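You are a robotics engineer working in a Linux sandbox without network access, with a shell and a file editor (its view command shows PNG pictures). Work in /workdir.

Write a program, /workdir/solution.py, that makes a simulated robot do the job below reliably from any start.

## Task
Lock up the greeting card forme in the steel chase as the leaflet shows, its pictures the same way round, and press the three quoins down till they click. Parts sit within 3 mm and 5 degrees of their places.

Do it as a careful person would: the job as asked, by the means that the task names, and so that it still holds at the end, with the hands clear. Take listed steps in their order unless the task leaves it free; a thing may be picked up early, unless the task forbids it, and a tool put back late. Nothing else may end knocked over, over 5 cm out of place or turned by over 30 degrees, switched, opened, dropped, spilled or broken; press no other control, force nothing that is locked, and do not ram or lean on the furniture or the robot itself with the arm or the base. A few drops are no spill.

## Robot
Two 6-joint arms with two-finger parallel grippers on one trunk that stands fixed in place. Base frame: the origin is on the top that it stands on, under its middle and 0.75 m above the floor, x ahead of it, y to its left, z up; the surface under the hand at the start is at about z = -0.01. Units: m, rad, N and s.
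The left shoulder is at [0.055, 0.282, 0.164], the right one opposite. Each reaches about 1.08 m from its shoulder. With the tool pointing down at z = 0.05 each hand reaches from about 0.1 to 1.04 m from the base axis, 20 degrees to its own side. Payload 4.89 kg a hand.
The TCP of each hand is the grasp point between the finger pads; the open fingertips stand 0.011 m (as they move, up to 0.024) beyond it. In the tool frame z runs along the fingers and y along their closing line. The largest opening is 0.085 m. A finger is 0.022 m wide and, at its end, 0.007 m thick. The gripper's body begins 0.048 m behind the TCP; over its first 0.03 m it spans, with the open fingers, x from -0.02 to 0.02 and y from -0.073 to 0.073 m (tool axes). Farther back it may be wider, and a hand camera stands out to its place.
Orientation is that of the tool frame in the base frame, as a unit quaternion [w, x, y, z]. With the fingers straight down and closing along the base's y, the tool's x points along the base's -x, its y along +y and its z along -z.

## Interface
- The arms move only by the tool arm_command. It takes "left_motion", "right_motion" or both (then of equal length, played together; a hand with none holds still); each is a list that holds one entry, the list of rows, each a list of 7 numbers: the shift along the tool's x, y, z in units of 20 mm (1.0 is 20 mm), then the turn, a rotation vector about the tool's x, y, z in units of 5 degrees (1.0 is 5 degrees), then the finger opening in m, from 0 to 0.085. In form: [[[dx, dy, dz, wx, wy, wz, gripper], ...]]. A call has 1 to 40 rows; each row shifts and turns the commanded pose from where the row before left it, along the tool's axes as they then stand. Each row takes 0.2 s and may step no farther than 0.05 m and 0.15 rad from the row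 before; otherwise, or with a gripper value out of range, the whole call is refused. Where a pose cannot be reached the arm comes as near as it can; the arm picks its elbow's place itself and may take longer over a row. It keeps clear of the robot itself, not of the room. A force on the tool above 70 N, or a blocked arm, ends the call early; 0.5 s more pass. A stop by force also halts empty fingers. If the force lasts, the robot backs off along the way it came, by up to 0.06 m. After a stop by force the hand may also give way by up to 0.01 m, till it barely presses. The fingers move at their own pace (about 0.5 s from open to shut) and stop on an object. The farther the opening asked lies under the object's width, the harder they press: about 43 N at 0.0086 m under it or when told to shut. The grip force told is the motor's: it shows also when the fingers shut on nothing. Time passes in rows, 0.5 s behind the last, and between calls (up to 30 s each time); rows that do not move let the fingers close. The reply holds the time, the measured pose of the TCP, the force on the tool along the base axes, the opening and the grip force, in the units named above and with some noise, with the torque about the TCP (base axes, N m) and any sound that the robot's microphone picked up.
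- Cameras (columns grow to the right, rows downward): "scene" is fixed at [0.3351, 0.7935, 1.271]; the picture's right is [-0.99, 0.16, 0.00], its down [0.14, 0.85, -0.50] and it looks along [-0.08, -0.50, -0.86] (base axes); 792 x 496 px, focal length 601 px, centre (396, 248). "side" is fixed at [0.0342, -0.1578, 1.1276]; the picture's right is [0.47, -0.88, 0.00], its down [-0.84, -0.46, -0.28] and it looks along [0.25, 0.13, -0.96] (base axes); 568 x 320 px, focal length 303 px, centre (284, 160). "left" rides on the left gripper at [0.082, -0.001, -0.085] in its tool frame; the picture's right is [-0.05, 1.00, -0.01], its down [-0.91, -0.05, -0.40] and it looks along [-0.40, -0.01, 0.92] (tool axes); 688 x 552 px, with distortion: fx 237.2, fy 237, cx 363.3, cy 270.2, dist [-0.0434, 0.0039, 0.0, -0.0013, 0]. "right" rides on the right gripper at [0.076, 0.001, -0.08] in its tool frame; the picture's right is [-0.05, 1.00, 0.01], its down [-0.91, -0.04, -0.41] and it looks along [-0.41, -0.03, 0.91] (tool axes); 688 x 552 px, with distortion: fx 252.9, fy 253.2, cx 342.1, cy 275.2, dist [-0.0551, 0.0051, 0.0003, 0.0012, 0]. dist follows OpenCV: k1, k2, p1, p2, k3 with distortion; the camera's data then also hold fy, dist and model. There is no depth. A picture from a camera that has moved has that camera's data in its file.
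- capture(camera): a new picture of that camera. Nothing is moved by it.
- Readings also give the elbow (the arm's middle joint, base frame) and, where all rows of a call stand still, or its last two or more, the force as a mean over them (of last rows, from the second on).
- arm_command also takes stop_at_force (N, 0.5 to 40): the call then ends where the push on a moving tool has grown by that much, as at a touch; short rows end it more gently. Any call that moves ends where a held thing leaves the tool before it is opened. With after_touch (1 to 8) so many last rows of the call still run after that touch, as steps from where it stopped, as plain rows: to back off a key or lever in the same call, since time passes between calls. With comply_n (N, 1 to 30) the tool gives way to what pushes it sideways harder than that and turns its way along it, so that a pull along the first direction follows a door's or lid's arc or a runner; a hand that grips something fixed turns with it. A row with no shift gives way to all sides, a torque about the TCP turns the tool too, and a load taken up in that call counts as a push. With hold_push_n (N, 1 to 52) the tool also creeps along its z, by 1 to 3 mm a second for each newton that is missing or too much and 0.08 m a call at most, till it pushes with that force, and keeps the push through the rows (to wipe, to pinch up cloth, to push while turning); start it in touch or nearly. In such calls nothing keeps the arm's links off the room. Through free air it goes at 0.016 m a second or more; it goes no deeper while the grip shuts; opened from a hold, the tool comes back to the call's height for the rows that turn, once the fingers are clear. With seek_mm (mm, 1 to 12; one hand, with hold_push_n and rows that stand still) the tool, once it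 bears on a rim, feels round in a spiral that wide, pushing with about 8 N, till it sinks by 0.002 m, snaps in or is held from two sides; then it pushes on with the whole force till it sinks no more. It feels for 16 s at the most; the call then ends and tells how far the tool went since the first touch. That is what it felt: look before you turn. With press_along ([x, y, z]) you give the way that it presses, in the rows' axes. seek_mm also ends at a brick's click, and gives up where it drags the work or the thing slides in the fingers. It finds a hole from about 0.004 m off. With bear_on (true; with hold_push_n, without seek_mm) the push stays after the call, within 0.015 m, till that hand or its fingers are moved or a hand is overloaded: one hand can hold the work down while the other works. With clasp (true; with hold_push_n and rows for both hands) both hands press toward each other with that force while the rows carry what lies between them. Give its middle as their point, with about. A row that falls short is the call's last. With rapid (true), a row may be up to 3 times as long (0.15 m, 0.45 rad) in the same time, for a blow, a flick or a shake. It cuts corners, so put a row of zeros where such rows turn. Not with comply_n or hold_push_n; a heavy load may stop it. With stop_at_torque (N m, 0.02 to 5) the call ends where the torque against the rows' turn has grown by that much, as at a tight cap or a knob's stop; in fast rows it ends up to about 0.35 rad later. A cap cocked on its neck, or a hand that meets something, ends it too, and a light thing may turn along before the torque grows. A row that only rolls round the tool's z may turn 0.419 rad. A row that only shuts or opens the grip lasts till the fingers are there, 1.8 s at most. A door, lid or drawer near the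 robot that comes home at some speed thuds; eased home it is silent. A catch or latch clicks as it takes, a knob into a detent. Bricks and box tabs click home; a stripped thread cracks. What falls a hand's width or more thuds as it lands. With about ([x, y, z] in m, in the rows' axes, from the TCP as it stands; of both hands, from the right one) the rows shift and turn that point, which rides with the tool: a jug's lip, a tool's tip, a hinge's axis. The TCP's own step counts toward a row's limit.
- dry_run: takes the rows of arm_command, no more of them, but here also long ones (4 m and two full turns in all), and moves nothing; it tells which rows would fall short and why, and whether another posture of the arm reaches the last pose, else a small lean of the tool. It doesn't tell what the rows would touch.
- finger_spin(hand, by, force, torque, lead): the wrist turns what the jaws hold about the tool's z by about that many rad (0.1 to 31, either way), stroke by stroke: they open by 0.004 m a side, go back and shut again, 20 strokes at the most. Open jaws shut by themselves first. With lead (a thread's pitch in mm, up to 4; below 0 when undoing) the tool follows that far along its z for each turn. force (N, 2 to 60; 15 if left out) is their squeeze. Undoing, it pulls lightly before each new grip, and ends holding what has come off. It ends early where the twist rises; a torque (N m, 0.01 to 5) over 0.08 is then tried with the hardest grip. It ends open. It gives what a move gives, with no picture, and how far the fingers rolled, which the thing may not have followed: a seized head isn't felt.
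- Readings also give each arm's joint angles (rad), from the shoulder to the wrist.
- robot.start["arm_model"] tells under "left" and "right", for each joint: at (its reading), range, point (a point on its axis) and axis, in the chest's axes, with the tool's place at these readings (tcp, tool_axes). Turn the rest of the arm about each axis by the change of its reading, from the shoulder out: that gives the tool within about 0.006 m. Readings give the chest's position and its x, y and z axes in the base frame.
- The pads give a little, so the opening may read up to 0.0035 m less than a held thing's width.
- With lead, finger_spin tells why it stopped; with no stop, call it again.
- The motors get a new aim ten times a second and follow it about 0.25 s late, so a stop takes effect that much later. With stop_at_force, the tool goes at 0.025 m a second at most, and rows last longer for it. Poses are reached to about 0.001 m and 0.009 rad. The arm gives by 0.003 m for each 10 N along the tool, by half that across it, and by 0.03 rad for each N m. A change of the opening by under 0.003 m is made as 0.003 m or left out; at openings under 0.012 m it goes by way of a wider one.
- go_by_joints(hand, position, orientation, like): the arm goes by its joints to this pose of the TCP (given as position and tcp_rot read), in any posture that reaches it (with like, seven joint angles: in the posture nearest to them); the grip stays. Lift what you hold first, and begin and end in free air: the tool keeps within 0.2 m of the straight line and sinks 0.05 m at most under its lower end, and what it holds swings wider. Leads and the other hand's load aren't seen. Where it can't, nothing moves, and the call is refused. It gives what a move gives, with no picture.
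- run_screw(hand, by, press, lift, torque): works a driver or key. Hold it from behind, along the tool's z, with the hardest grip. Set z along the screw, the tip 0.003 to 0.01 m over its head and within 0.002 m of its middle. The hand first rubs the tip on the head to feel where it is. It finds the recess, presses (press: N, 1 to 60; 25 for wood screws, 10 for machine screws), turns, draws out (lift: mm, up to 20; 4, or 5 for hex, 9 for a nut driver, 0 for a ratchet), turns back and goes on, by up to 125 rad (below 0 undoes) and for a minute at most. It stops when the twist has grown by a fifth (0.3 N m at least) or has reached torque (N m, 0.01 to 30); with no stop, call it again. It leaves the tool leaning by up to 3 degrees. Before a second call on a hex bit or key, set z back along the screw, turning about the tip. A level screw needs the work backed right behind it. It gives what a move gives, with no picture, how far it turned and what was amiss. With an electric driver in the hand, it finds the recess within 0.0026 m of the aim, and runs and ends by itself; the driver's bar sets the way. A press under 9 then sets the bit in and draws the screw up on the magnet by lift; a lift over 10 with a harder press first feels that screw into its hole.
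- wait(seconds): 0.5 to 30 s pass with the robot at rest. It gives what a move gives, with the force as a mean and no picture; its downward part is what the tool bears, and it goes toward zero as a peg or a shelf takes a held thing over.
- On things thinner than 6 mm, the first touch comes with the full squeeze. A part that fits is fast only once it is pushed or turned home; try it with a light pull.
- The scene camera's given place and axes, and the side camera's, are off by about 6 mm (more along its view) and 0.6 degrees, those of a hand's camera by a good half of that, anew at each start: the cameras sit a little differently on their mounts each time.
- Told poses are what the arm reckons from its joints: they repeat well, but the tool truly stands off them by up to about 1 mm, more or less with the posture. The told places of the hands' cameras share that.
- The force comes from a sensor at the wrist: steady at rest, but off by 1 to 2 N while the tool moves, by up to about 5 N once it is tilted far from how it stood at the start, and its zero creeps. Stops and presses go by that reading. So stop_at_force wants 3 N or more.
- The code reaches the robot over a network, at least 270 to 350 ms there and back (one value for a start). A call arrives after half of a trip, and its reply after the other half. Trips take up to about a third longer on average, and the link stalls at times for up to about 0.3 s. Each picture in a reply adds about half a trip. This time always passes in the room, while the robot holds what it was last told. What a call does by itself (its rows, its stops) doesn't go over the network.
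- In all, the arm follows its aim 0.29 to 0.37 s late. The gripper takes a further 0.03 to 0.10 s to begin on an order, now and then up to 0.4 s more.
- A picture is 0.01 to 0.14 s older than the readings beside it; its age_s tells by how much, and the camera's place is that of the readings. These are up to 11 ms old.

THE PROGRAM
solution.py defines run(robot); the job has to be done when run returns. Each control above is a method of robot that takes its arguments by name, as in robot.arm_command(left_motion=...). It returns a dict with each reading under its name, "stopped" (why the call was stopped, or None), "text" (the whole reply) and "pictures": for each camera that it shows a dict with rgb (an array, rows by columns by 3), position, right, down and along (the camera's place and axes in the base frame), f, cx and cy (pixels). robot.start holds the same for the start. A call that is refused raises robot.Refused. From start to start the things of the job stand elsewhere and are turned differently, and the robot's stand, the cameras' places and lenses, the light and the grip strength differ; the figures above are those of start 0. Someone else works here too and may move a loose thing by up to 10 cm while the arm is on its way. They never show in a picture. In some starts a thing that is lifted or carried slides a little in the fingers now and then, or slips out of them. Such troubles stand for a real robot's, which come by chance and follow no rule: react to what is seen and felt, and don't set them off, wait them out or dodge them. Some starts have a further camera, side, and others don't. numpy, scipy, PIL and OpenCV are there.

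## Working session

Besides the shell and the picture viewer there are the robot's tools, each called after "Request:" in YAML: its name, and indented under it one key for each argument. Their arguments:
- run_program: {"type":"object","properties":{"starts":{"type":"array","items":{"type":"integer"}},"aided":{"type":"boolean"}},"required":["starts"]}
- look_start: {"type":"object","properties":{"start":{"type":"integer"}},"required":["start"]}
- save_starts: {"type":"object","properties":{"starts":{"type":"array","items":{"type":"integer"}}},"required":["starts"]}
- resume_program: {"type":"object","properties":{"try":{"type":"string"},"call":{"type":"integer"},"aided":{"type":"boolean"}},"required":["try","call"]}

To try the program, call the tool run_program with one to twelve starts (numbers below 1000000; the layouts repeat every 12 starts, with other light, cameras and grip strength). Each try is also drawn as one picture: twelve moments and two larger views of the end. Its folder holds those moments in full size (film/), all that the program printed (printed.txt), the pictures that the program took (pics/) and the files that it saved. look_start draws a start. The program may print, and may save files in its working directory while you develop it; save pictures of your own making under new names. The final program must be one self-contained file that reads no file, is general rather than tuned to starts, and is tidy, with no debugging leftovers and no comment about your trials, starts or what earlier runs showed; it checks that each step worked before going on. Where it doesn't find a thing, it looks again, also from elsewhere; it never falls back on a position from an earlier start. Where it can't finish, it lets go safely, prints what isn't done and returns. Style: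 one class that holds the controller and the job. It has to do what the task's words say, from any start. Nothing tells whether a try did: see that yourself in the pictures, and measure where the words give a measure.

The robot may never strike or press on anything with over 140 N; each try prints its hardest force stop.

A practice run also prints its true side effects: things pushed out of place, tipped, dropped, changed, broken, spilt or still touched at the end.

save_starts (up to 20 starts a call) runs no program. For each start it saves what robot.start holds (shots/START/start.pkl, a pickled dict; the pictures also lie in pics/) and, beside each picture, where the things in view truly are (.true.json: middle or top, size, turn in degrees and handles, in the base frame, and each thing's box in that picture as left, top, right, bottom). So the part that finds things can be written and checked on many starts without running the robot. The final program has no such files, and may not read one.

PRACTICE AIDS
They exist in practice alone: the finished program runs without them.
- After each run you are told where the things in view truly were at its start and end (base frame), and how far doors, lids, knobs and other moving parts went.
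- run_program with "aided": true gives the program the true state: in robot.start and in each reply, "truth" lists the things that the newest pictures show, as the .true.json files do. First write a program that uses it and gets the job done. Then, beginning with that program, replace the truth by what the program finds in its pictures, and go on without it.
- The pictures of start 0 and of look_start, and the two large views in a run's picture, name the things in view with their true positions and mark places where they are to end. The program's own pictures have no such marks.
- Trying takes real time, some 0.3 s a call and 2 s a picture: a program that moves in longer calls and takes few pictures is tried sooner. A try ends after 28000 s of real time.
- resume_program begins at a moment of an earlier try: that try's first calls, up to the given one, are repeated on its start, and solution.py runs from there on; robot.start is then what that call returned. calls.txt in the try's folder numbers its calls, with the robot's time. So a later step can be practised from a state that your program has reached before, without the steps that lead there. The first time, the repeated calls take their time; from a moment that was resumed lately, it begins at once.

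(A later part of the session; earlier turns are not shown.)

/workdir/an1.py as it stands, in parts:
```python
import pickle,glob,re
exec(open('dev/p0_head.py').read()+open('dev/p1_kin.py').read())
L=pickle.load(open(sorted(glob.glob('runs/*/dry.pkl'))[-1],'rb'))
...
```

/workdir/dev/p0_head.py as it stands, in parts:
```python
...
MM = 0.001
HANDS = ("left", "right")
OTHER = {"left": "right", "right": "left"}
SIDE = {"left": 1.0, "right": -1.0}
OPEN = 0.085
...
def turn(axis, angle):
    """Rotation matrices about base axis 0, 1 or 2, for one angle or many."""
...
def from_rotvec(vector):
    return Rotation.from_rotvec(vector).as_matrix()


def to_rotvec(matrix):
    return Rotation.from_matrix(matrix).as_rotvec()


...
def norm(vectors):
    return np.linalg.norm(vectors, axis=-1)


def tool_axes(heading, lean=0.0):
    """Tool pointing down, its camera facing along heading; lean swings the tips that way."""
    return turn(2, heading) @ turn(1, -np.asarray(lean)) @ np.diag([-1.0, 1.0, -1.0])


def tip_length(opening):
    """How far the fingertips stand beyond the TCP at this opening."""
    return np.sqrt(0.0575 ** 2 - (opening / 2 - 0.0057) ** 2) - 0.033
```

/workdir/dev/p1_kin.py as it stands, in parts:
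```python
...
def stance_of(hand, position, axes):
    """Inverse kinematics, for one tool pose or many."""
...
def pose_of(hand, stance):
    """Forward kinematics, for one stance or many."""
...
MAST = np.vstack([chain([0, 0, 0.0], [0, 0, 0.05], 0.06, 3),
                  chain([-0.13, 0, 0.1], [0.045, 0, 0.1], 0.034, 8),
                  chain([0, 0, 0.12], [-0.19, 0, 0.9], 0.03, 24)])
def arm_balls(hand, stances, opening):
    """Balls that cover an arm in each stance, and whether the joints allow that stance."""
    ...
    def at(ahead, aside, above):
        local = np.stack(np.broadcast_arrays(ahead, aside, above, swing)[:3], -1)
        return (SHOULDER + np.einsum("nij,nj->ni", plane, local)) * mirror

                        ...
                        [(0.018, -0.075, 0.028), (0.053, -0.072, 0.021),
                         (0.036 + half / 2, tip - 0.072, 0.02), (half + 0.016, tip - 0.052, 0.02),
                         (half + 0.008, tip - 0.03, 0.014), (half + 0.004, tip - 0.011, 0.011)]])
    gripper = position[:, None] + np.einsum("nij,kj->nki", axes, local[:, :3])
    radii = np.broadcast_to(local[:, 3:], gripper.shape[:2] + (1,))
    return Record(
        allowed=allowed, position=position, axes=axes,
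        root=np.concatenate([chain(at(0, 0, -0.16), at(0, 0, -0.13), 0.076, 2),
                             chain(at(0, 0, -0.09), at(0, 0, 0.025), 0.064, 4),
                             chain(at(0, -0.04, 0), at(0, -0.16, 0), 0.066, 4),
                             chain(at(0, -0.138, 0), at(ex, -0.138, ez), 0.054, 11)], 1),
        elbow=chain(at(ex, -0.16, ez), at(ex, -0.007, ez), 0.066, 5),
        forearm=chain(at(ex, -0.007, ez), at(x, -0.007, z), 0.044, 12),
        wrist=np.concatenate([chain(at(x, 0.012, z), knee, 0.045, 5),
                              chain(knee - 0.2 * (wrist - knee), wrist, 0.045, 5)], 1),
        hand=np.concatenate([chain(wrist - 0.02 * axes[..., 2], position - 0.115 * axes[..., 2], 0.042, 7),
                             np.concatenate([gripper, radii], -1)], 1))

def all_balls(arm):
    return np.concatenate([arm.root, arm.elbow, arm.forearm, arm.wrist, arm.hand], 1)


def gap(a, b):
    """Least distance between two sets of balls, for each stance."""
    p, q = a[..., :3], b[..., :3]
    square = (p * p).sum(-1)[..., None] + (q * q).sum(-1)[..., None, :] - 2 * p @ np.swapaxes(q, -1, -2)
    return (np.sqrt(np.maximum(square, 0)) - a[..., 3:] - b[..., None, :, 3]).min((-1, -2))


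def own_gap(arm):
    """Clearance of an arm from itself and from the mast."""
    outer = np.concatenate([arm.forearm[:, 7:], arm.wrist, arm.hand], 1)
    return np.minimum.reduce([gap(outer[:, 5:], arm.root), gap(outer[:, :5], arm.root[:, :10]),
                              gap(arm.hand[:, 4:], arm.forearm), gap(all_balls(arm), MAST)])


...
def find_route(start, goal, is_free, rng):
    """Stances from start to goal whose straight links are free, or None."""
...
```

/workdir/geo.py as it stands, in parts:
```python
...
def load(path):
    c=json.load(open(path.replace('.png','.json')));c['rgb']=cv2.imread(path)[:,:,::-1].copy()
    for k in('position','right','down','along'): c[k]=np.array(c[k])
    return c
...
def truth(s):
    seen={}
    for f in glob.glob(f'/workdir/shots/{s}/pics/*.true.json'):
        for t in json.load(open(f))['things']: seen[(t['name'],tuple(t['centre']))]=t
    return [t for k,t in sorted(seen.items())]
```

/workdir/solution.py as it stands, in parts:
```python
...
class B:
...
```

```bash
cd /workdir; python3 - <<'E'
s=open('dev/p1_kin.py').read()
s=s.replace("at(0, 0, 0.025), 0.064, 4)","at(0, 0, 0.032), 0.066, 4)").replace("at(0, -0.16, 0), 0.066, 4)","at(0, -0.165, 0), 0.066, 4)")
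s=s.replace("gap(all_balls(arm), MAST)])","gap(all_balls(arm), MAST) + 0.01])")
open('dev/p1_kin.py','w').write(s)
E
cat > dev/p2_view.py <<'E'
# ---------------------------------------------------------------- pictures

CORNERS = np.array([[-1, -1], [1, -1], [1, 1], [-1, 1]]) / 2


def make_view(picture):
    """A picture with its camera as told; mount_camera corrects that place."""
    axes = Rotation.from_matrix(np.array([picture[k] for k in ("right", "down", "along")]).T).as_matrix()
    position = np.array(picture["position"], float)
    image = np.asarray(picture["rgb"], np.float32) / 255
    lens = np.array([[picture["f"], 0, picture["cx"]],
                     [0, picture.get("fy", picture["f"]), picture["cy"]], [0, 0, 1]], float)
    return Record(image=image, lens=lens, dist=np.array(picture.get("dist", np.zeros(5)), float),
                  told=(position, axes), position=position, axes=axes,
                  clear=np.ones(image.shape[:2], np.uint8))


def mount_camera(view, mount):
    """Applies a mount error (shift and turn in the camera's axes) to the told place."""
    position, axes = view.told
    view.position, view.axes = position + axes @ mount[:3], axes @ from_rotvec(mount[3:])


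def project(view, points):
    """Pixels of base-frame points; those far outside the lens's field land off the picture."""
    local = (points - view.position) @ view.axes
    depth = np.maximum(local[..., 2], norm(local[..., :2]) / 2.6 + 1e-6)
    x, y = local[..., 0] / depth, local[..., 1] / depth
    k1, k2, p1, p2, k3 = view.dist
    r2 = np.minimum(x * x + y * y, 4.0)
    radial = 1 + r2 * (k1 + r2 * (k2 + r2 * k3))
    bent = np.stack([x * radial + 2 * p1 * x * y + p2 * (r2 + 2 * x * x),
                     y * radial + 2 * p2 * x * y + p1 * (r2 + 2 * y * y)], -1)
    return bent * np.diag(view.lens)[:2] + view.lens[:2, 2]


def rays(view, pixels):
    flat = cv2.undistortPoints(np.asarray(pixels, float).reshape(-1, 1, 2), view.lens, view.dist)[:, 0]
    directions = np.c_[flat, np.ones(len(flat))] @ view.axes.T
    return directions / norm(directions)[:, None]


def sample(image, pixels, mode=cv2.INTER_LINEAR):
    """Values of an image at any array of pixels; zero outside it."""
    flat = np.asarray(pixels, np.float32).reshape(-1, 2)
    padded = np.resize(flat, (len(flat) // 1024 + 1, 1024, 2))
    values = cv2.remap(image, padded, None, mode).reshape((-1,) + image.shape[2:])
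    return values[:len(flat)].reshape(np.shape(pixels)[:-1] + image.shape[2:])


def in_sight(view, pixels):
    return sample(view.clear, pixels, cv2.INTER_NEAREST) > 0


def mask_robot(view, position, axes, opening, balls):
    """Marks the pixels that show this hand's fingers or any other part of the robot."""
    height, width = view.clear.shape
    grid = np.stack(np.meshgrid(np.arange(1.5, width, 4), np.arange(1.5, height, 4)), -1)
    offsets = balls[:, :3] - view.position
    along = rays(view, grid) @ offsets.T
    hit = ((along > 0) & ((offsets ** 2).sum(1) - along ** 2 < balls[:, 3] ** 2)).any(1)
    hidden = cv2.resize(hit.reshape(grid.shape[:2]).astype(np.uint8), (width, height))
    half, tip = opening / 2, tip_length(opening)
    blocks = [((-0.011, 0.011), (half, half + 0.008), (tip, tip - 0.038)),
              ((-0.009, 0.009), (half, half + 0.015), (tip - 0.006, tip - 0.038)),
              ((-0.018, 0.018), (half - 0.002, half + 0.032), (tip - 0.039, tip - 0.06)),
              ((-0.02, 0.02), (half / 2, 0.075), (tip - 0.06, -0.085)),
              ((-0.02, 0.035), (0, 0.075), (-0.06, -0.09))]
    for block, side in itertools.product(blocks, (-1, 1)):
        corners = position + (np.array(list(itertools.product(*block))) * [1, side, 1]) @ axes.T
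        cv2.fillConvexPoly(hidden, cv2.convexHull(project(view, corners).astype(np.int32)), 1)
    hidden[[0, -1]] = hidden[:, [0, -1]] = 1
    view.clear = 1 - cv2.dilate(hidden, np.ones((7, 7), np.uint8))


def plan_grid(centre, half_size, cell, yaw=0.0):
    """Base-frame points of a level grid; its first index runs along yaw."""
    steps = [np.arange(-round(half / cell), round(half / cell) + 1) * cell for half in half_size]
    x, y = np.meshgrid(*steps, indexing="ij")
    return centre + np.stack([x, y, 0 * x], -1) @ turn(2, yaw).T


def plan_picture(view, points):
    """The colours that a view shows at these points, and which of them it sees."""
    pixels = project(view, points)
    return sample(view.image, pixels), in_sight(view, pixels)


def trace_edges(view, points, directions, reach, polarity=0):
    """For points on model edges: the picture's nearest strong edge, its normal and strength.

    With polarity 1 only edges that are lighter on the left of their direction count.
    """
    pixels = project(view, points)
    tangents = project(view, points + MM * directions) - pixels
    tangents /= norm(tangents)[:, None] + 1e-9
    normals = np.c_[tangents[:, 1], -tangents[:, 0]]
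    steps = np.arange(-reach - 2, reach + 2.1, 0.5)
    places = pixels[:, None] + steps[:, None] * normals[:, None]
    profile = sum(sample(view.image, places + k * tangents[:, None]) for k in (-1.5, -0.5, 0.5, 1.5)) / 4
    slope = ndimage.gaussian_filter1d(profile, 1.2, axis=1, order=1, mode="nearest") * 2
    slope = np.maximum(slope.mean(-1), 0) if polarity else norm(slope)
    best = np.argmax((slope * np.exp(-0.5 * (steps / reach) ** 2))[:, 3:-3], 1) + 3
    rows = np.arange(len(points))
    for _ in range(2):
        best += np.argmax([slope[rows, best + k] for k in (-1, 0, 1)], 0) - 1
    before, peak, after = (slope[rows, best + k] for k in (-1, 0, 1))
    shift = steps[best] + 0.25 * np.clip((after - before) / (2 * peak - before - after + 1e-9), -1, 1)
    found = pixels + shift[:, None] * normals
    good = in_sight(view, found + 2 * normals) & in_sight(view, found - 2 * normals) & in_sight(view, pixels)
    return found, normals, peak * (good & (peak >= np.maximum(before, after)))


E
cat > ch1.py <<'E'
from geo import load,truth
exec(open('dev/p0_head.py').read()+open('dev/p1_kin.py').read()+open('dev/p2_view.py').read())
import pickle
def rough(views):
    G=plan_grid(np.array([0.3,0,0.01]),(0.33,0.5),0.003)
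    num=0;den=0
    for v in views:
        im,ok=plan_picture(v,G);g=im.mean(-1);g=np.clip(g/np.median(g[ok]),0.35,1)
        num=num+(1-g)*ok;den=den+ok
    dark=(num/np.maximum(den,1)).astype('f4');best=(-9,)
    T=plan_grid(np.zeros(3),(0.17,0.17),0.003)
    for s in (0.93,0.98,1.03):
        for yaw in np.radians(np.arange(-90,90,3)):
            L=abs(T@turn(2,yaw));d=np.maximum(L[...,0]-0.075*s,L[...,1]-0.107*s)
            ring=(d>0)&(d<0.015*s);m=(d<0.025)
            t=(ring/ring.sum()-(m&~ring)/(m&~ring).sum()).astype('f4')
            r=cv2.filter2D(dark,-1,t,borderType=cv2.BORDER_CONSTANT);i=np.unravel_index(r.argmax(),r.shape)
            best=max(best,(float(r.max()),*np.round(G[i][:2],3).tolist(),round(float(yaw),3),s))
    return best
if __name__=='__main__':
  for s in range(12):
    P=pickle.load(open(f'shots/{s}/start.pkl','rb'))['pictures']
    print(s,rough([make_view(P['side'])]),rough([make_view(P['scene'])]))
E
python3 ch1.py
```

```text
0 (0.3147996962070465, 0.3, -0.021, 0.157, 1.03) (0.2322540581226349, 0.312, -0.012, 0.157, 1.03)
1 (0.3767366409301758, 0.231, -0.126, -0.262, 0.93) (0.4029686450958252, 0.231, -0.138, -0.262, 0.93)
2 (0.3997038006782532, 0.27, -0.006, 0.105, 0.93) (0.38003212213516235, 0.276, -0.042, 0.105, 0.93)
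3 (0.3567132353782654, 0.291, -0.126, 0.0, 0.93) (0.37462079524993896, 0.279, -0.126, -0.052, 0.93)
4 (0.34492120146751404, 0.3, 0.09, -0.209, 0.98) (0.396768182516098, 0.309, 0.09, -0.209, 1.03)
5 (0.14772486686706543, -0.003, 0.408, 1.518, 0.93) (0.20599320530891418, 0.303, -0.066, -0.105, 0.93)
6 (0.43440958857536316, 0.309, -0.048, 0.052, 0.93) (0.38539353013038635, 0.303, -0.054, 0.052, 0.93)
7 (0.25592041015625, 0.264, -0.054, 0.0, 0.98) (0.28709879517555237, 0.249, -0.057, 0.0, 0.98)
8 (0.2841663360595703, 0.279, -0.153, 0.105, 0.98) (0.4076738655567169, 0.279, -0.138, 0.105, 0.98)
9 (0.3223723769187927, 0.291, -0.036, 0.0, 0.98) (0.3835064768791199, 0.306, -0.051, 0.0, 0.98)
10 (0.1601494997739792, 0.129, 0.393, -1.1, 0.93) (0.32557129859924316, 0.27, 0.054, 0.052, 1.03)
11 (0.37600651383399963, 0.291, -0.123, 0.105, 0.93) (0.39151066541671753, 0.318, -0.144, 0.105, 0.93)
```

```bash
cd /workdir; cat > dev/collect.py <<'E'
import pickle
CH={(0.296,-0.325):(0.305,-0.015,0.157),(0.004,-0.192):(0.231,-0.132,-0.262),(0.108,-0.298):(0.273,-0.024,0.105),(-0.001,-0.229):(0.285,-0.126,-0.03)}
CH=CHX
class J:
    def __init__(s,robot):
        s.robot=robot;s.state=dict(robot.start);s.opening={h:OPEN for h in HANDS};s.rng=np.random.default_rng(0);s.log=[]
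        key=tuple([t for t in robot.start['truth'] if t['name']=='blue spring quoin'][0]['centre'][:2]);s.ch=CH[key]
    def pose(s,h):
        w,x,y,z=s.state[h+'_tcp_rot'];return np.array(s.state[h+'_position']),Rotation.from_quat([x,y,z,w]).as_matrix()
    def stance(s,h): return stance_of(h,*s.pose(h))
    def clearance(s,h,S):
        arm=arm_balls(h,S,s.opening[h]);B=all_balls(arm);o=OTHER[h]
        g=np.minimum(own_gap(arm),gap(B,all_balls(arm_balls(o,s.stance(o)[None],OPEN))))
        L=(B[...,:3]-[s.ch[0],s.ch[1],0])@turn(2,s.ch[2])
        d=np.maximum.reduce([(0.15+0.5*L[...,2]-L[...,0])*0.89,L[...,2]-0.26,abs(L[...,1])-0.36])-B[...,3]
        d=np.minimum(d,0.45-L[...,0]-B[...,3])
        return np.where(arm.allowed,np.minimum(g,d.min(1)),-1)
    def follow(s,h,poses,hold=0,**k):
        p0,R0=s.pose(h);rows=[]
        for p,R in poses:
            rv=to_rotvec(R0.T@R);n=max(1,int(np.ceil(max(norm(p-p0)/0.049,norm(rv)/0.147))))
            for i in range(n):
                rows.append([*((R0@from_rotvec(rv*i/n)).T@(p-p0)/n/0.02).tolist(),*(np.degrees(rv/n)/5).tolist(),s.opening[h]])
            p0,R0=p,R
        rows+=[[0]*6+[s.opening[h]]]*hold
        for i in range(0,len(rows),40):
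            r=s.robot.arm_command(**{h+'_motion':[rows[i:i+40]]},**k);s.state.update(r)
            if r['stopped']: print('stopped',r['stopped']);break
        q,Q=s.pose(h);s.err=np.round((q-p0)*1000,1),np.round(np.degrees(to_rotvec(Q@R0.T)),2)
        if norm(q-p0)>0.003:print('ERR',s.err)
        return r
    def travel(s,h,goal):
        a=s.stance(h);m=min(0.03,s.clearance(h,np.array([a,goal])).min()-0.002)
        route=find_route(a,goal,lambda S:s.clearance(h,S)>m,s.rng)
        if route is None: print('no route');return False
        poses=[]
        for a,b in zip(route,route[1:]):
            P,R=pose_of(h,np.linspace(a,b,21))
            n=int(np.ceil(20*max(norm(np.diff(P,axis=0)).max()/0.047,norm(to_rotvec(np.swapaxes(R[1:],1,2)@R[:-1])).max()/0.14)))
            poses+=list(zip(*pose_of(h,np.linspace(a,b,n+1)[1:])));poses.append(poses[-1])
        s.follow(h,poses[:-1]);return True
    def snap(s,h,tag):
        r=s.robot.capture(camera=h);p=dict(r['pictures'][h]);p['rgb']=cv2.imencode('.png',p['rgb'])[1]
        s.log.append(dict(tag=tag,hand=h,pic=p,state={k:v for k,v in s.state.items() if k not in('pictures','text','truth','arm_model')},truth=r['truth']))
    def look(s,h,tag,cam,heading,lean=0):
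        for dz,dx in [(0,0),(0.03,-0.03),(0.03,0.04),(0.06,-0.06),(0.06,0.08),(0.12,-0.08),(0.12,0.12)]:
            R=tool_axes(heading,lean);g=stance_of(h,np.array(cam)+[dx,0,dz]-R@[0.08,0,-0.083],R)
            if s.clearance(h,g[None])[0]>0.03 and s.travel(h,g): s.snap(h,tag);return
        print('skip',h,tag,cam)
def run(robot):
    j=J(robot)
    for h in HANDS:
        p,R=j.pose(h);j.follow(h,[(np.array([p[0],p[1],max(p[2],0.34)]),R)])
    x,y,a=j.ch;C=turn(2,a)
    for h in HANDS:
        sd=SIDE[h]
        j.travel(OTHER[h],np.array([2.0,0.35,0.55,0,0,0]))
        j.look(h,'survey',(0.3,0.42*sd,0.36),1.3*sd)
        j.look(h,'survey',(0.28,0.12*sd,0.42),0)
        j.look(h,'survey',(0.36,-0.36*sd,0.36),-1.3*sd)
        j.look(h,'survey',(0.18,-0.18*sd,0.33),-2.5*sd)
        for hd,back,z,lean in((-3.0,0.04,0.19,0),(-1.57,0.02,0.2,-0.2),(-1.57,0.15,0.19,0.35),(0,0.04,0.19,0),(1.2,0.03,0.22,0)):
            hd=a+hd*sd;j.look(h,'calib',np.array([x,y,z])-back*turn(2,hd)[:,0],hd,lean)
        j.opening[h]=0.016;R=tool_axes(a);j.travel(h,stance_of(h,np.array([x,y,0.04]),R))
        for k in range(3): j.follow(h,[(np.array([x,y,0.04]),R)]);print(j.err)
        for k in range(2): j.follow(h,[],hold=1);print('still',j.err)
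        j.snap(h,'low')
        r=j.follow(h,[(np.array([x,y,z]),R) for z in np.arange(0.039,0.005,-0.001)],stop_at_force=4)
        print('touch',j.pose(h)[0],r[h+'_contact_force'],r[h+'_opening']);j.log.append(dict(tag='touch',hand=h,p=j.pose(h)[0],F=r[h+'_contact_force']))
        j.follow(h,[(np.array([x,y,0.06]),R)]);j.opening[h]=OPEN
    j.travel('right',np.array([2.0,0.35,0.55,0,0,0]));j.snap('scene','scene')
    pickle.dump(j.log,open('data.pkl','wb'))
E
python3 - <<'E'
from geo import truth
ch=[(0.305,-0.015,0.157),(0.231,-0.132,-0.262),(0.273,-0.024,0.105),(0.285,-0.126,-0.03),(0.305,0.09,-0.209),(0.303,-0.066,-0.105),(0.306,-0.05,0.052),(0.256,-0.055,0),(0.279,-0.145,0.105),(0.298,-0.043,0),(0.27,0.054,0.052),(0.304,-0.133,0.105)]
D={tuple([t for t in truth(s) if t['name'].startswith('blue')][0]['centre'][:2]):ch[s] for s in range(12)}
open('solution.py','w').write(''.join(open('dev/'+f).read() for f in('p0_head.py','p1_kin.py','p2_view.py','collect.py')).replace('CHX',repr(D)))
E
```

```text
(no output)
```

Request:
run_program:
  starts: [0]
  aided: true

```text
start 0: the program ran to its end; ended at 108 s after 52 calls; force stops 0; side effects: none; picture: runs/006_start0/film.png
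truly, at the start (base frame, m): long wooden stick middle [0.185, 0.17, -0.001], turned 83.0 degrees; copper lantern die middle [0.237, -0.478, 0.002], turned -96.0 degrees; green spacer middle [0.459, -0.072, 0.0], turned 102.0 degrees; big brass die middle [0.296, -0.325, 0.002], turned -115.0 degrees; green spacer middle [0.229, 0.246, 0.0], turned 175.0 degrees; copper lantern die middle [0.375, -0.179, 0.002], turned -116.0 degrees; long wooden stick middle [0.444, 0.071, -0.001], turned -60.0 degrees; black quad middle [0.339, -0.368, 0.0], turned 80.0 degrees; long brass die middle [0.296, -0.216, 0.002], turned 149.0 degrees; small coin die middle [0.101, -0.001, 0.002], turned -111.0 degrees; black quad middle [0.195, -0.329, 0.0], turned -17.0 degrees; long wooden stick middle [0.226, 0.461, -0.001], turned -82.0 degrees; dark side stick middle [0.5, 0.323, -0.001], turned -74.0 degrees; red spring quoin middle [0.462, -0.325, 0.0], turned -135.0 degrees; red spring quoin middle [0.186, 0.298, 0.0], turned 2.0 degrees; blue spring quoin middle [0.488, -0.26, 0.0], turned 118.0 degrees
truly, at the end (base frame, m): long wooden stick middle [0.185, 0.17, -0.001], turned 83.0 degrees; copper lantern die middle [0.237, -0.478, 0.002], turned -96.0 degrees; green spacer middle [0.459, -0.072, 0.0], turned 102.0 degrees; big brass die middle [0.296, -0.325, 0.002], turned -115.0 degrees; green spacer middle [0.229, 0.246, 0.0], turned 175.0 degrees; copper lantern die middle [0.375, -0.179, 0.002], turned -116.0 degrees; long wooden stick middle [0.444, 0.071, -0.001], turned -60.0 degrees; black quad middle [0.339, -0.368, 0.0], turned 80.0 degrees; long brass die middle [0.296, -0.216, 0.002], turned 149.0 degrees; small coin die middle [0.101, -0.001, 0.002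], turned -111.0 degrees; black quad middle [0.195, -0.329, 0.0], turned -17.0 degrees; long wooden stick middle [0.226, 0.461, -0.001], turned -82.0 degrees; dark side stick middle [0.5, 0.323, -0.001], turned -74.0 degrees; red spring quoin middle [0.462, -0.325, 0.0], turned -135.0 degrees; red spring quoin middle [0.186, 0.298, 0.0], turned 2.0 degrees; blue spring quoin middle [0.488, -0.26, 0.0], turned 118.0 degrees
skip left survey (0.36, -0.36, 0.36)
skip left survey (0.18, -0.18, 0.33)
(array([0.8, 0.3, 0.5]), array([ 0.01, -0.11, -0.05]))
(array([-0.4, -0.6,  0.4]), array([ 0.01, -0.11, -0.05]))
(array([-0.5,  0.6,  0.4]), array([ 0.01, -0.11, -0.05]))
still (array([ 0. , -0.1,  0. ]), array([0., 0., 0.]))
still (array([0., 0., 0.]), array([0., 0., 0.]))
stopped stopped in row 22 (left hand): the force on the tool changed by as much as was asked; the commanded pose now lies on the row's line, as far along as the tool got
ERR (array([ 0.4,  0.1, 13.5]), array([ 0.01, -0.11, -0.05]))
touch [ 0.3054 -0.0149  0.0195] [-0.3, 0.2, -0.3] 0.0155
skip right survey (0.36, 0.36, 0.36)
skip right survey (0.18, 0.18, 0.33)
(array([0. , 0.3, 0.3]), array([ 0.35, -0.09, -0.16]))
(array([-0.1, -0.8, -0.6]), array([-0.24,  0.1 ,  0.29]))
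(array([-0.1,  0.3,  0.1]), array([ 0.35, -0.09, -0.16]))
still (array([0., 0., 0.]), array([0., 0., 0.]))
still (array([0.1, 0. , 0. ]), array([0., 0., 0.]))
stopped stopped in row 23 (right hand): the force on the tool changed by as much as was asked; the commanded pose now lies on the row's line, as far along as the tool got
ERR (array([ 0.2, -0.4, 13.8]), array([-0.24,  0.1 , -0.16]))
touch [ 0.3052 -0.0154  0.0198] [-0.4, 0.4, 0.8] 0.016
ERR (array([-0.4,  1.6,  5.4]), array([-0.41,  0.01,  0.19]))
```

```bash
cd /workdir; cp solution.py dev/collect_full.py; python3 - <<'E'
s=open('solution.py').read()
s=s.replace("        p0,R0=s.pose(h);rows=[]","        p0,R0=s.aim[h];rows=[]").replace("        q,Q=s.pose(h);s.err","        s.aim[h]=(np.array([p0[0],p0[1],s.pose(h)[0][2]]) if r['stopped'] else p0,R0)\n        q,Q=s.pose(h);s.err")
s=s.replace("s.ch=CH[key]","s.ch=CH[key];s.aim={h:s.pose(h) for h in HANDS}").replace("[2.0,0.35,0.55,0,0,0]","[2.0,0.62,0.55,0,0,0]")
open('dev/collect_full.py','w').write(s)
s=s[:s.index('def run(robot)')]+'''
def run(robot):
    j=J(robot);h='right'
    for k in HANDS:
        p,R=j.pose(k);j.follow(k,[(np.array([p[0],p[1],max(p[2],0.34)]),R)])
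    j.travel('left',np.array([2.0,0.62,0.55,0,0,0]))
    x,y,a=j.ch;R=tool_axes(a);p=np.array([x+0.02,y,0.08])
    j.travel(h,stance_of(h,p,R));print('first',j.err);j.snap(h,'t')
    for amp in (0.02,0.001):
      for d in np.vstack([np.eye(3),-np.eye(3)]):
        j.follow(h,[(p+amp*d,R)]);e=j.err;j.follow(h,[(p,R)]);print(amp,d,e,j.err);j.snap(h,'t')
    j.follow(h,[(p+[0.02,0,0],R)]);j.follow(h,[(p,R)])
    for k in range(4): j.follow(h,[],hold=5);print('hold',j.err)
    for k in range(10): j.follow(h,[(p+[0.0003*(k+1),0,0],R)]);print('creep',j.err)
    j.follow(h,[(p+[0.02,0,0],R)]);j.follow(h,[(p+[0.001*k,0,0],R) for k in range(19,-1,-1)]);print('slow',j.err)
    pickle.dump(j.log,open('hyst.pkl','wb'))
'''
open('solution.py','w').write(s)
E
```

```text
(no output)
```

Request:
run_program:
  starts: [0]
  aided: true

```text
start 0: the program ran to its end; ended at 74 s after 59 calls; force stops 0; side effects: none; picture: runs/007_start0/film.png
truly, at the start (base frame, m): long wooden stick middle [0.185, 0.17, -0.001], turned 83.0 degrees; copper lantern die middle [0.237, -0.478, 0.002], turned -96.0 degrees; green spacer middle [0.459, -0.072, 0.0], turned 102.0 degrees; big brass die middle [0.296, -0.325, 0.002], turned -115.0 degrees; green spacer middle [0.229, 0.246, 0.0], turned 175.0 degrees; copper lantern die middle [0.375, -0.179, 0.002], turned -116.0 degrees; long wooden stick middle [0.444, 0.071, -0.001], turned -60.0 degrees; black quad middle [0.339, -0.368, 0.0], turned 80.0 degrees; long brass die middle [0.296, -0.216, 0.002], turned 149.0 degrees; small coin die middle [0.101, -0.001, 0.002], turned -111.0 degrees; black quad middle [0.195, -0.329, 0.0], turned -17.0 degrees; long wooden stick middle [0.226, 0.461, -0.001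], turned -82.0 degrees; dark side stick middle [0.5, 0.323, -0.001], turned -74.0 degrees; red spring quoin middle [0.462, -0.325, 0.0], turned -135.0 degrees; red spring quoin middle [0.186, 0.298, 0.0], turned 2.0 degrees; blue spring quoin middle [0.488, -0.26, 0.0], turned 118.0 degrees
truly, at the end (base frame, m): long wooden stick middle [0.185, 0.17, -0.001], turned 83.0 degrees; copper lantern die middle [0.237, -0.478, 0.002], turned -96.0 degrees; green spacer middle [0.459, -0.072, 0.0], turned 102.0 degrees; big brass die middle [0.296, -0.325, 0.002], turned -115.0 degrees; green spacer middle [0.229, 0.246, 0.0], turned 175.0 degrees; copper lantern die middle [0.375, -0.179, 0.002], turned -116.0 degrees; long wooden stick middle [0.444, 0.071, -0.001], turned -60.0 degrees; black quad middle [0.339, -0.368, 0.0], turned 80.0 degrees; long brass die middle [0.296, -0.216, 0.002], turned 149.0 degrees; small coin die middle [0.101, -0.001, 0.002], turned -111.0 degrees; long wooden stick middle [0.226, 0.461, -0.001], turned -82.0 degrees; dark side stick middle [0.5, 0.323, -0.001], turned -74.0 degrees; red spring quoin middle [0.462, -0.325, 0.0], turned -135.0 degrees; red spring quoin middle [0.186, 0.298, 0.0], turned 2.0 degrees; blue spring quoin middle [0.488, -0.26, 0.0], turned 118.0 degrees; leaflet middle [0.611, 0.09, 0.114], turned -80.0 degrees
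  0.1,  0.3]), array([ 0.12, -0.11,  0.18]))
0.02 [1. 0. 0.] (array([ 0.1,  0. , -0.4]), array([0.22, 0.13, 0.18])) (array([ 0.1,  0.1, -0.3]), array([ 0.24, -0.1 ,  0.18]))
0.02 [0. 1. 0.] (array([-0.7, -0. , -0.4]), array([0.11, 0.01, 0.18])) (array([-0.4,  0.4, -0.3]), array([ 0.35, -0.09,  0.18]))
0.02 [0. 0. 1.] (array([ 0.2,  0. , -0.2]), array([ 0.24, -0.1 ,  0.18])) (array([-0.3,  0.5,  0. ]), array([0.11, 0.01, 0.18]))
0.02 [-1. -0. -0.] (array([ 0. ,  0. , -0.4]), array([ 0.12, -0.11,  0.18])) (array([-0.2, -0.2, -0.1]), array([0.22, 0.13, 0.18]))
0.02 [-0. -1. -0.] (array([0. , 0.4, 0. ]), array([ 0.35, -0.09,  0.18])) (array([-0.6,  0.4, -0.3]), array([0.  , 0.  , 0.18]))
0.02 [-0. -0. -1.] (array([-0.2,  0.5, -0.6]), array([0.11, 0.01, 0.18])) (array([-0.7,  0.3, -0.3]), array([ 0.24, -0.1 ,  0.18]))
0.001 [1. 0. 0.] (array([-0.3,  0. , -0.4]), array([0.23, 0.02, 0.18])) (array([-0.5,  0.2,  0. ]), array([0.23, 0.02, 0.18]))
0.001 [0. 1. 0.] (array([-0.4,  0.2, -0.3]), array([0.11, 0.01, 0.18])) (array([-0.7,  0.3, -0.6]), array([0.23, 0.02, 0.18]))
0.001 [0. 0. 1.] (array([-0.6,  0.3, -0.5]), array([0.23, 0.02, 0.18])) (array([-0.4,  0.5, -0.4]), array([0.23, 0.02, 0.18]))
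0.001 [-1. -0. -0.] (array([-0.3,  0.6, -0.6]), array([0.23, 0.02, 0.18])) (array([-0.5,  0.4, -0.6]), array([0.23, 0.02, 0.18]))
0.001 [-0. -1. -0.] (array([-0.5,  0.3, -0.6]), array([0.23, 0.02, 0.18])) (array([-0.5,  0. , -0.6]), array([0.11, 0.01, 0.18]))
0.001 [-0. -0. -1.] (array([-0.4,  0.3, -0.4]), array([0.23, 0.02, 0.18])) (array([-0.4,  0.2, -0.7]), array([0.23, 0.02, 0.18]))
hold (array([ 0.1,  0.4, -0.1]), array([0.23, 0.02, 0.18]))
hold (array([ 0.1,  0.4, -0.1]), array([0.23, 0.02, 0.18]))
hold (array([ 0.1,  0.4, -0.1]), array([0.23, 0.02, 0.18]))
hold (array([ 0.1,  0.4, -0.1]), array([0.23, 0.02, 0.18]))
creep (array([-0.2,  0.4, -0.1]), array([0.23, 0.02, 0.18]))
creep (array([-0.5,  0.4, -0.1]), array([0.23, 0.02, 0.18]))
creep (array([-0.8,  0.4, -0.1]), array([0.23, 0.02, 0.18]))
creep (array([-0.1,  0.4,  0.1]), array([0.23, 0.02, 0.18]))
creep (array([-0.4,  0.4,  0.1]), array([0.23, 0.02, 0.18]))
creep (array([-0.7,  0.4,  0.1]), array([0.23, 0.02, 0.18]))
creep (array([0.1, 0. , 0.3]), array([0.23, 0.02, 0.18]))
creep (array([-0.2,  0. ,  0.3]), array([0.23, 0.02, 0.18]))
creep (array([-0.5,  0. ,  0.3]), array([0.23, 0.02, 0.18]))
creep (array([0.4, 0.9, 0.2]), array([0.23, 0.02, 0.18]))
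slow (array([-0.2,  1.1,  0. ]), array([0.23, 0.02, 0.18]))
```

```bash
cd /workdir; cat > an2.py <<'E'
import pickle,glob
exec(open('dev/p0_head.py').read()+open('dev/p1_kin.py').read()+open('dev/p2_view.py').read())
L=pickle.load(open(sorted(glob.glob('runs/*/hyst.pkl'))[-1],'rb'))
V=[]
for l in L:
    p=dict(l['pic']);p['rgb']=cv2.imdecode(p['rgb'],1);V.append(make_view(p))
P=np.array([0.305,-0.015,0.0])
c=project(V[0],P);x,y=c.astype(int)
def crop(v): return v.image.mean(-1)[y-170:y+70,x-220:x+220].copy()
for v in V:
    w=np.eye(2,3,dtype='f4');cv2.findTransformECC(crop(V[0]),crop(v),w,cv2.MOTION_TRANSLATION)
    print(np.round(w[:,2],2),np.round(project(v,P-[0.05,0,0])-project(V[0],P-[0.05,0,0]),2))
E
python3 an2.py
```

```text
[-0.  0.] [0. 0.]
[ 0.54 -0.46] [ 0.43 -0.36]
[-0.51  0.74] [-0.59  0.69]
[-0.96  0.  ] [-0.79  0.24]
[0.2  0.49] [1.01 0.74]
[-0.71  0.66] [-0.46  0.81]
[-0.49  0.83] [-0.19  1.01]
[-0.52  0.75] [-0.19  0.98]
[-0.43  0.68] [-0.19  0.83]
[-0.38  0.7 ] [-0.15  0.84]
[-0.36  0.73] [-0.14  0.87]
[-0.33  0.77] [-0.14  0.87]
[-0.35  0.72] [-0.17  0.85]
```

```bash
cd /workdir; python3 - <<'E'
s=open('dev/collect_full.py').read()
s=s.replace("        for k in range(3): j.follow(h,[(np.array([x,y,0.04]),R)]);print(j.err)\n        for k in range(2): j.follow(h,[],hold=1);print('still',j.err)\n","")
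s=s.replace("print('stopped',r['stopped']);break","\n                if not k:print('stopped',r['stopped'])\n                break").replace("if norm(q-p0)>0.003:print","if norm(q-p0)>0.003 and not k:print")
s=s.replace("print('touch',j.pose(h)[0],r[h+'_contact_force'],r[h+'_opening']);","")
s=s.replace("""j.opening[h]=OPEN
    j.travel('right'""","""j.opening[h]=OPEN
        T={}
        for l in [dict(truth=robot.start['truth'])]+j.log:
            for t in l.get('truth',[]): T[tuple(t['centre'])]=t
        T=[t for t in T.values() if t['size'][2]<0.03];j.rng.shuffle(T);n=0
        for t in T:
            hd=np.radians(t['yaw'])+j.rng.integers(4)*np.pi/2
            for k in range(4):
                g=stance_of(h,np.array(t['centre'])+[0,0,0.075],tool_axes(hd+k*np.pi/2))
                if n<6 and j.clearance(h,g[None])[0]>0.03 and j.travel(h,g): j.snap(h,'close');j.log[-1]['part']=t;n+=1;break
    j.travel('right'""")
s=s.replace("d=np.minimum(d,0.45-L[...,0]-B[...,3])","d=np.minimum(d,0.45-L[...,0]-B[...,3]);g=np.minimum(g,arm.position[:,2]-0.03)")
open('solution.py','w').write(s);open('dev/collect_full.py','w').write(s)
E
```

```text
(no output)
```

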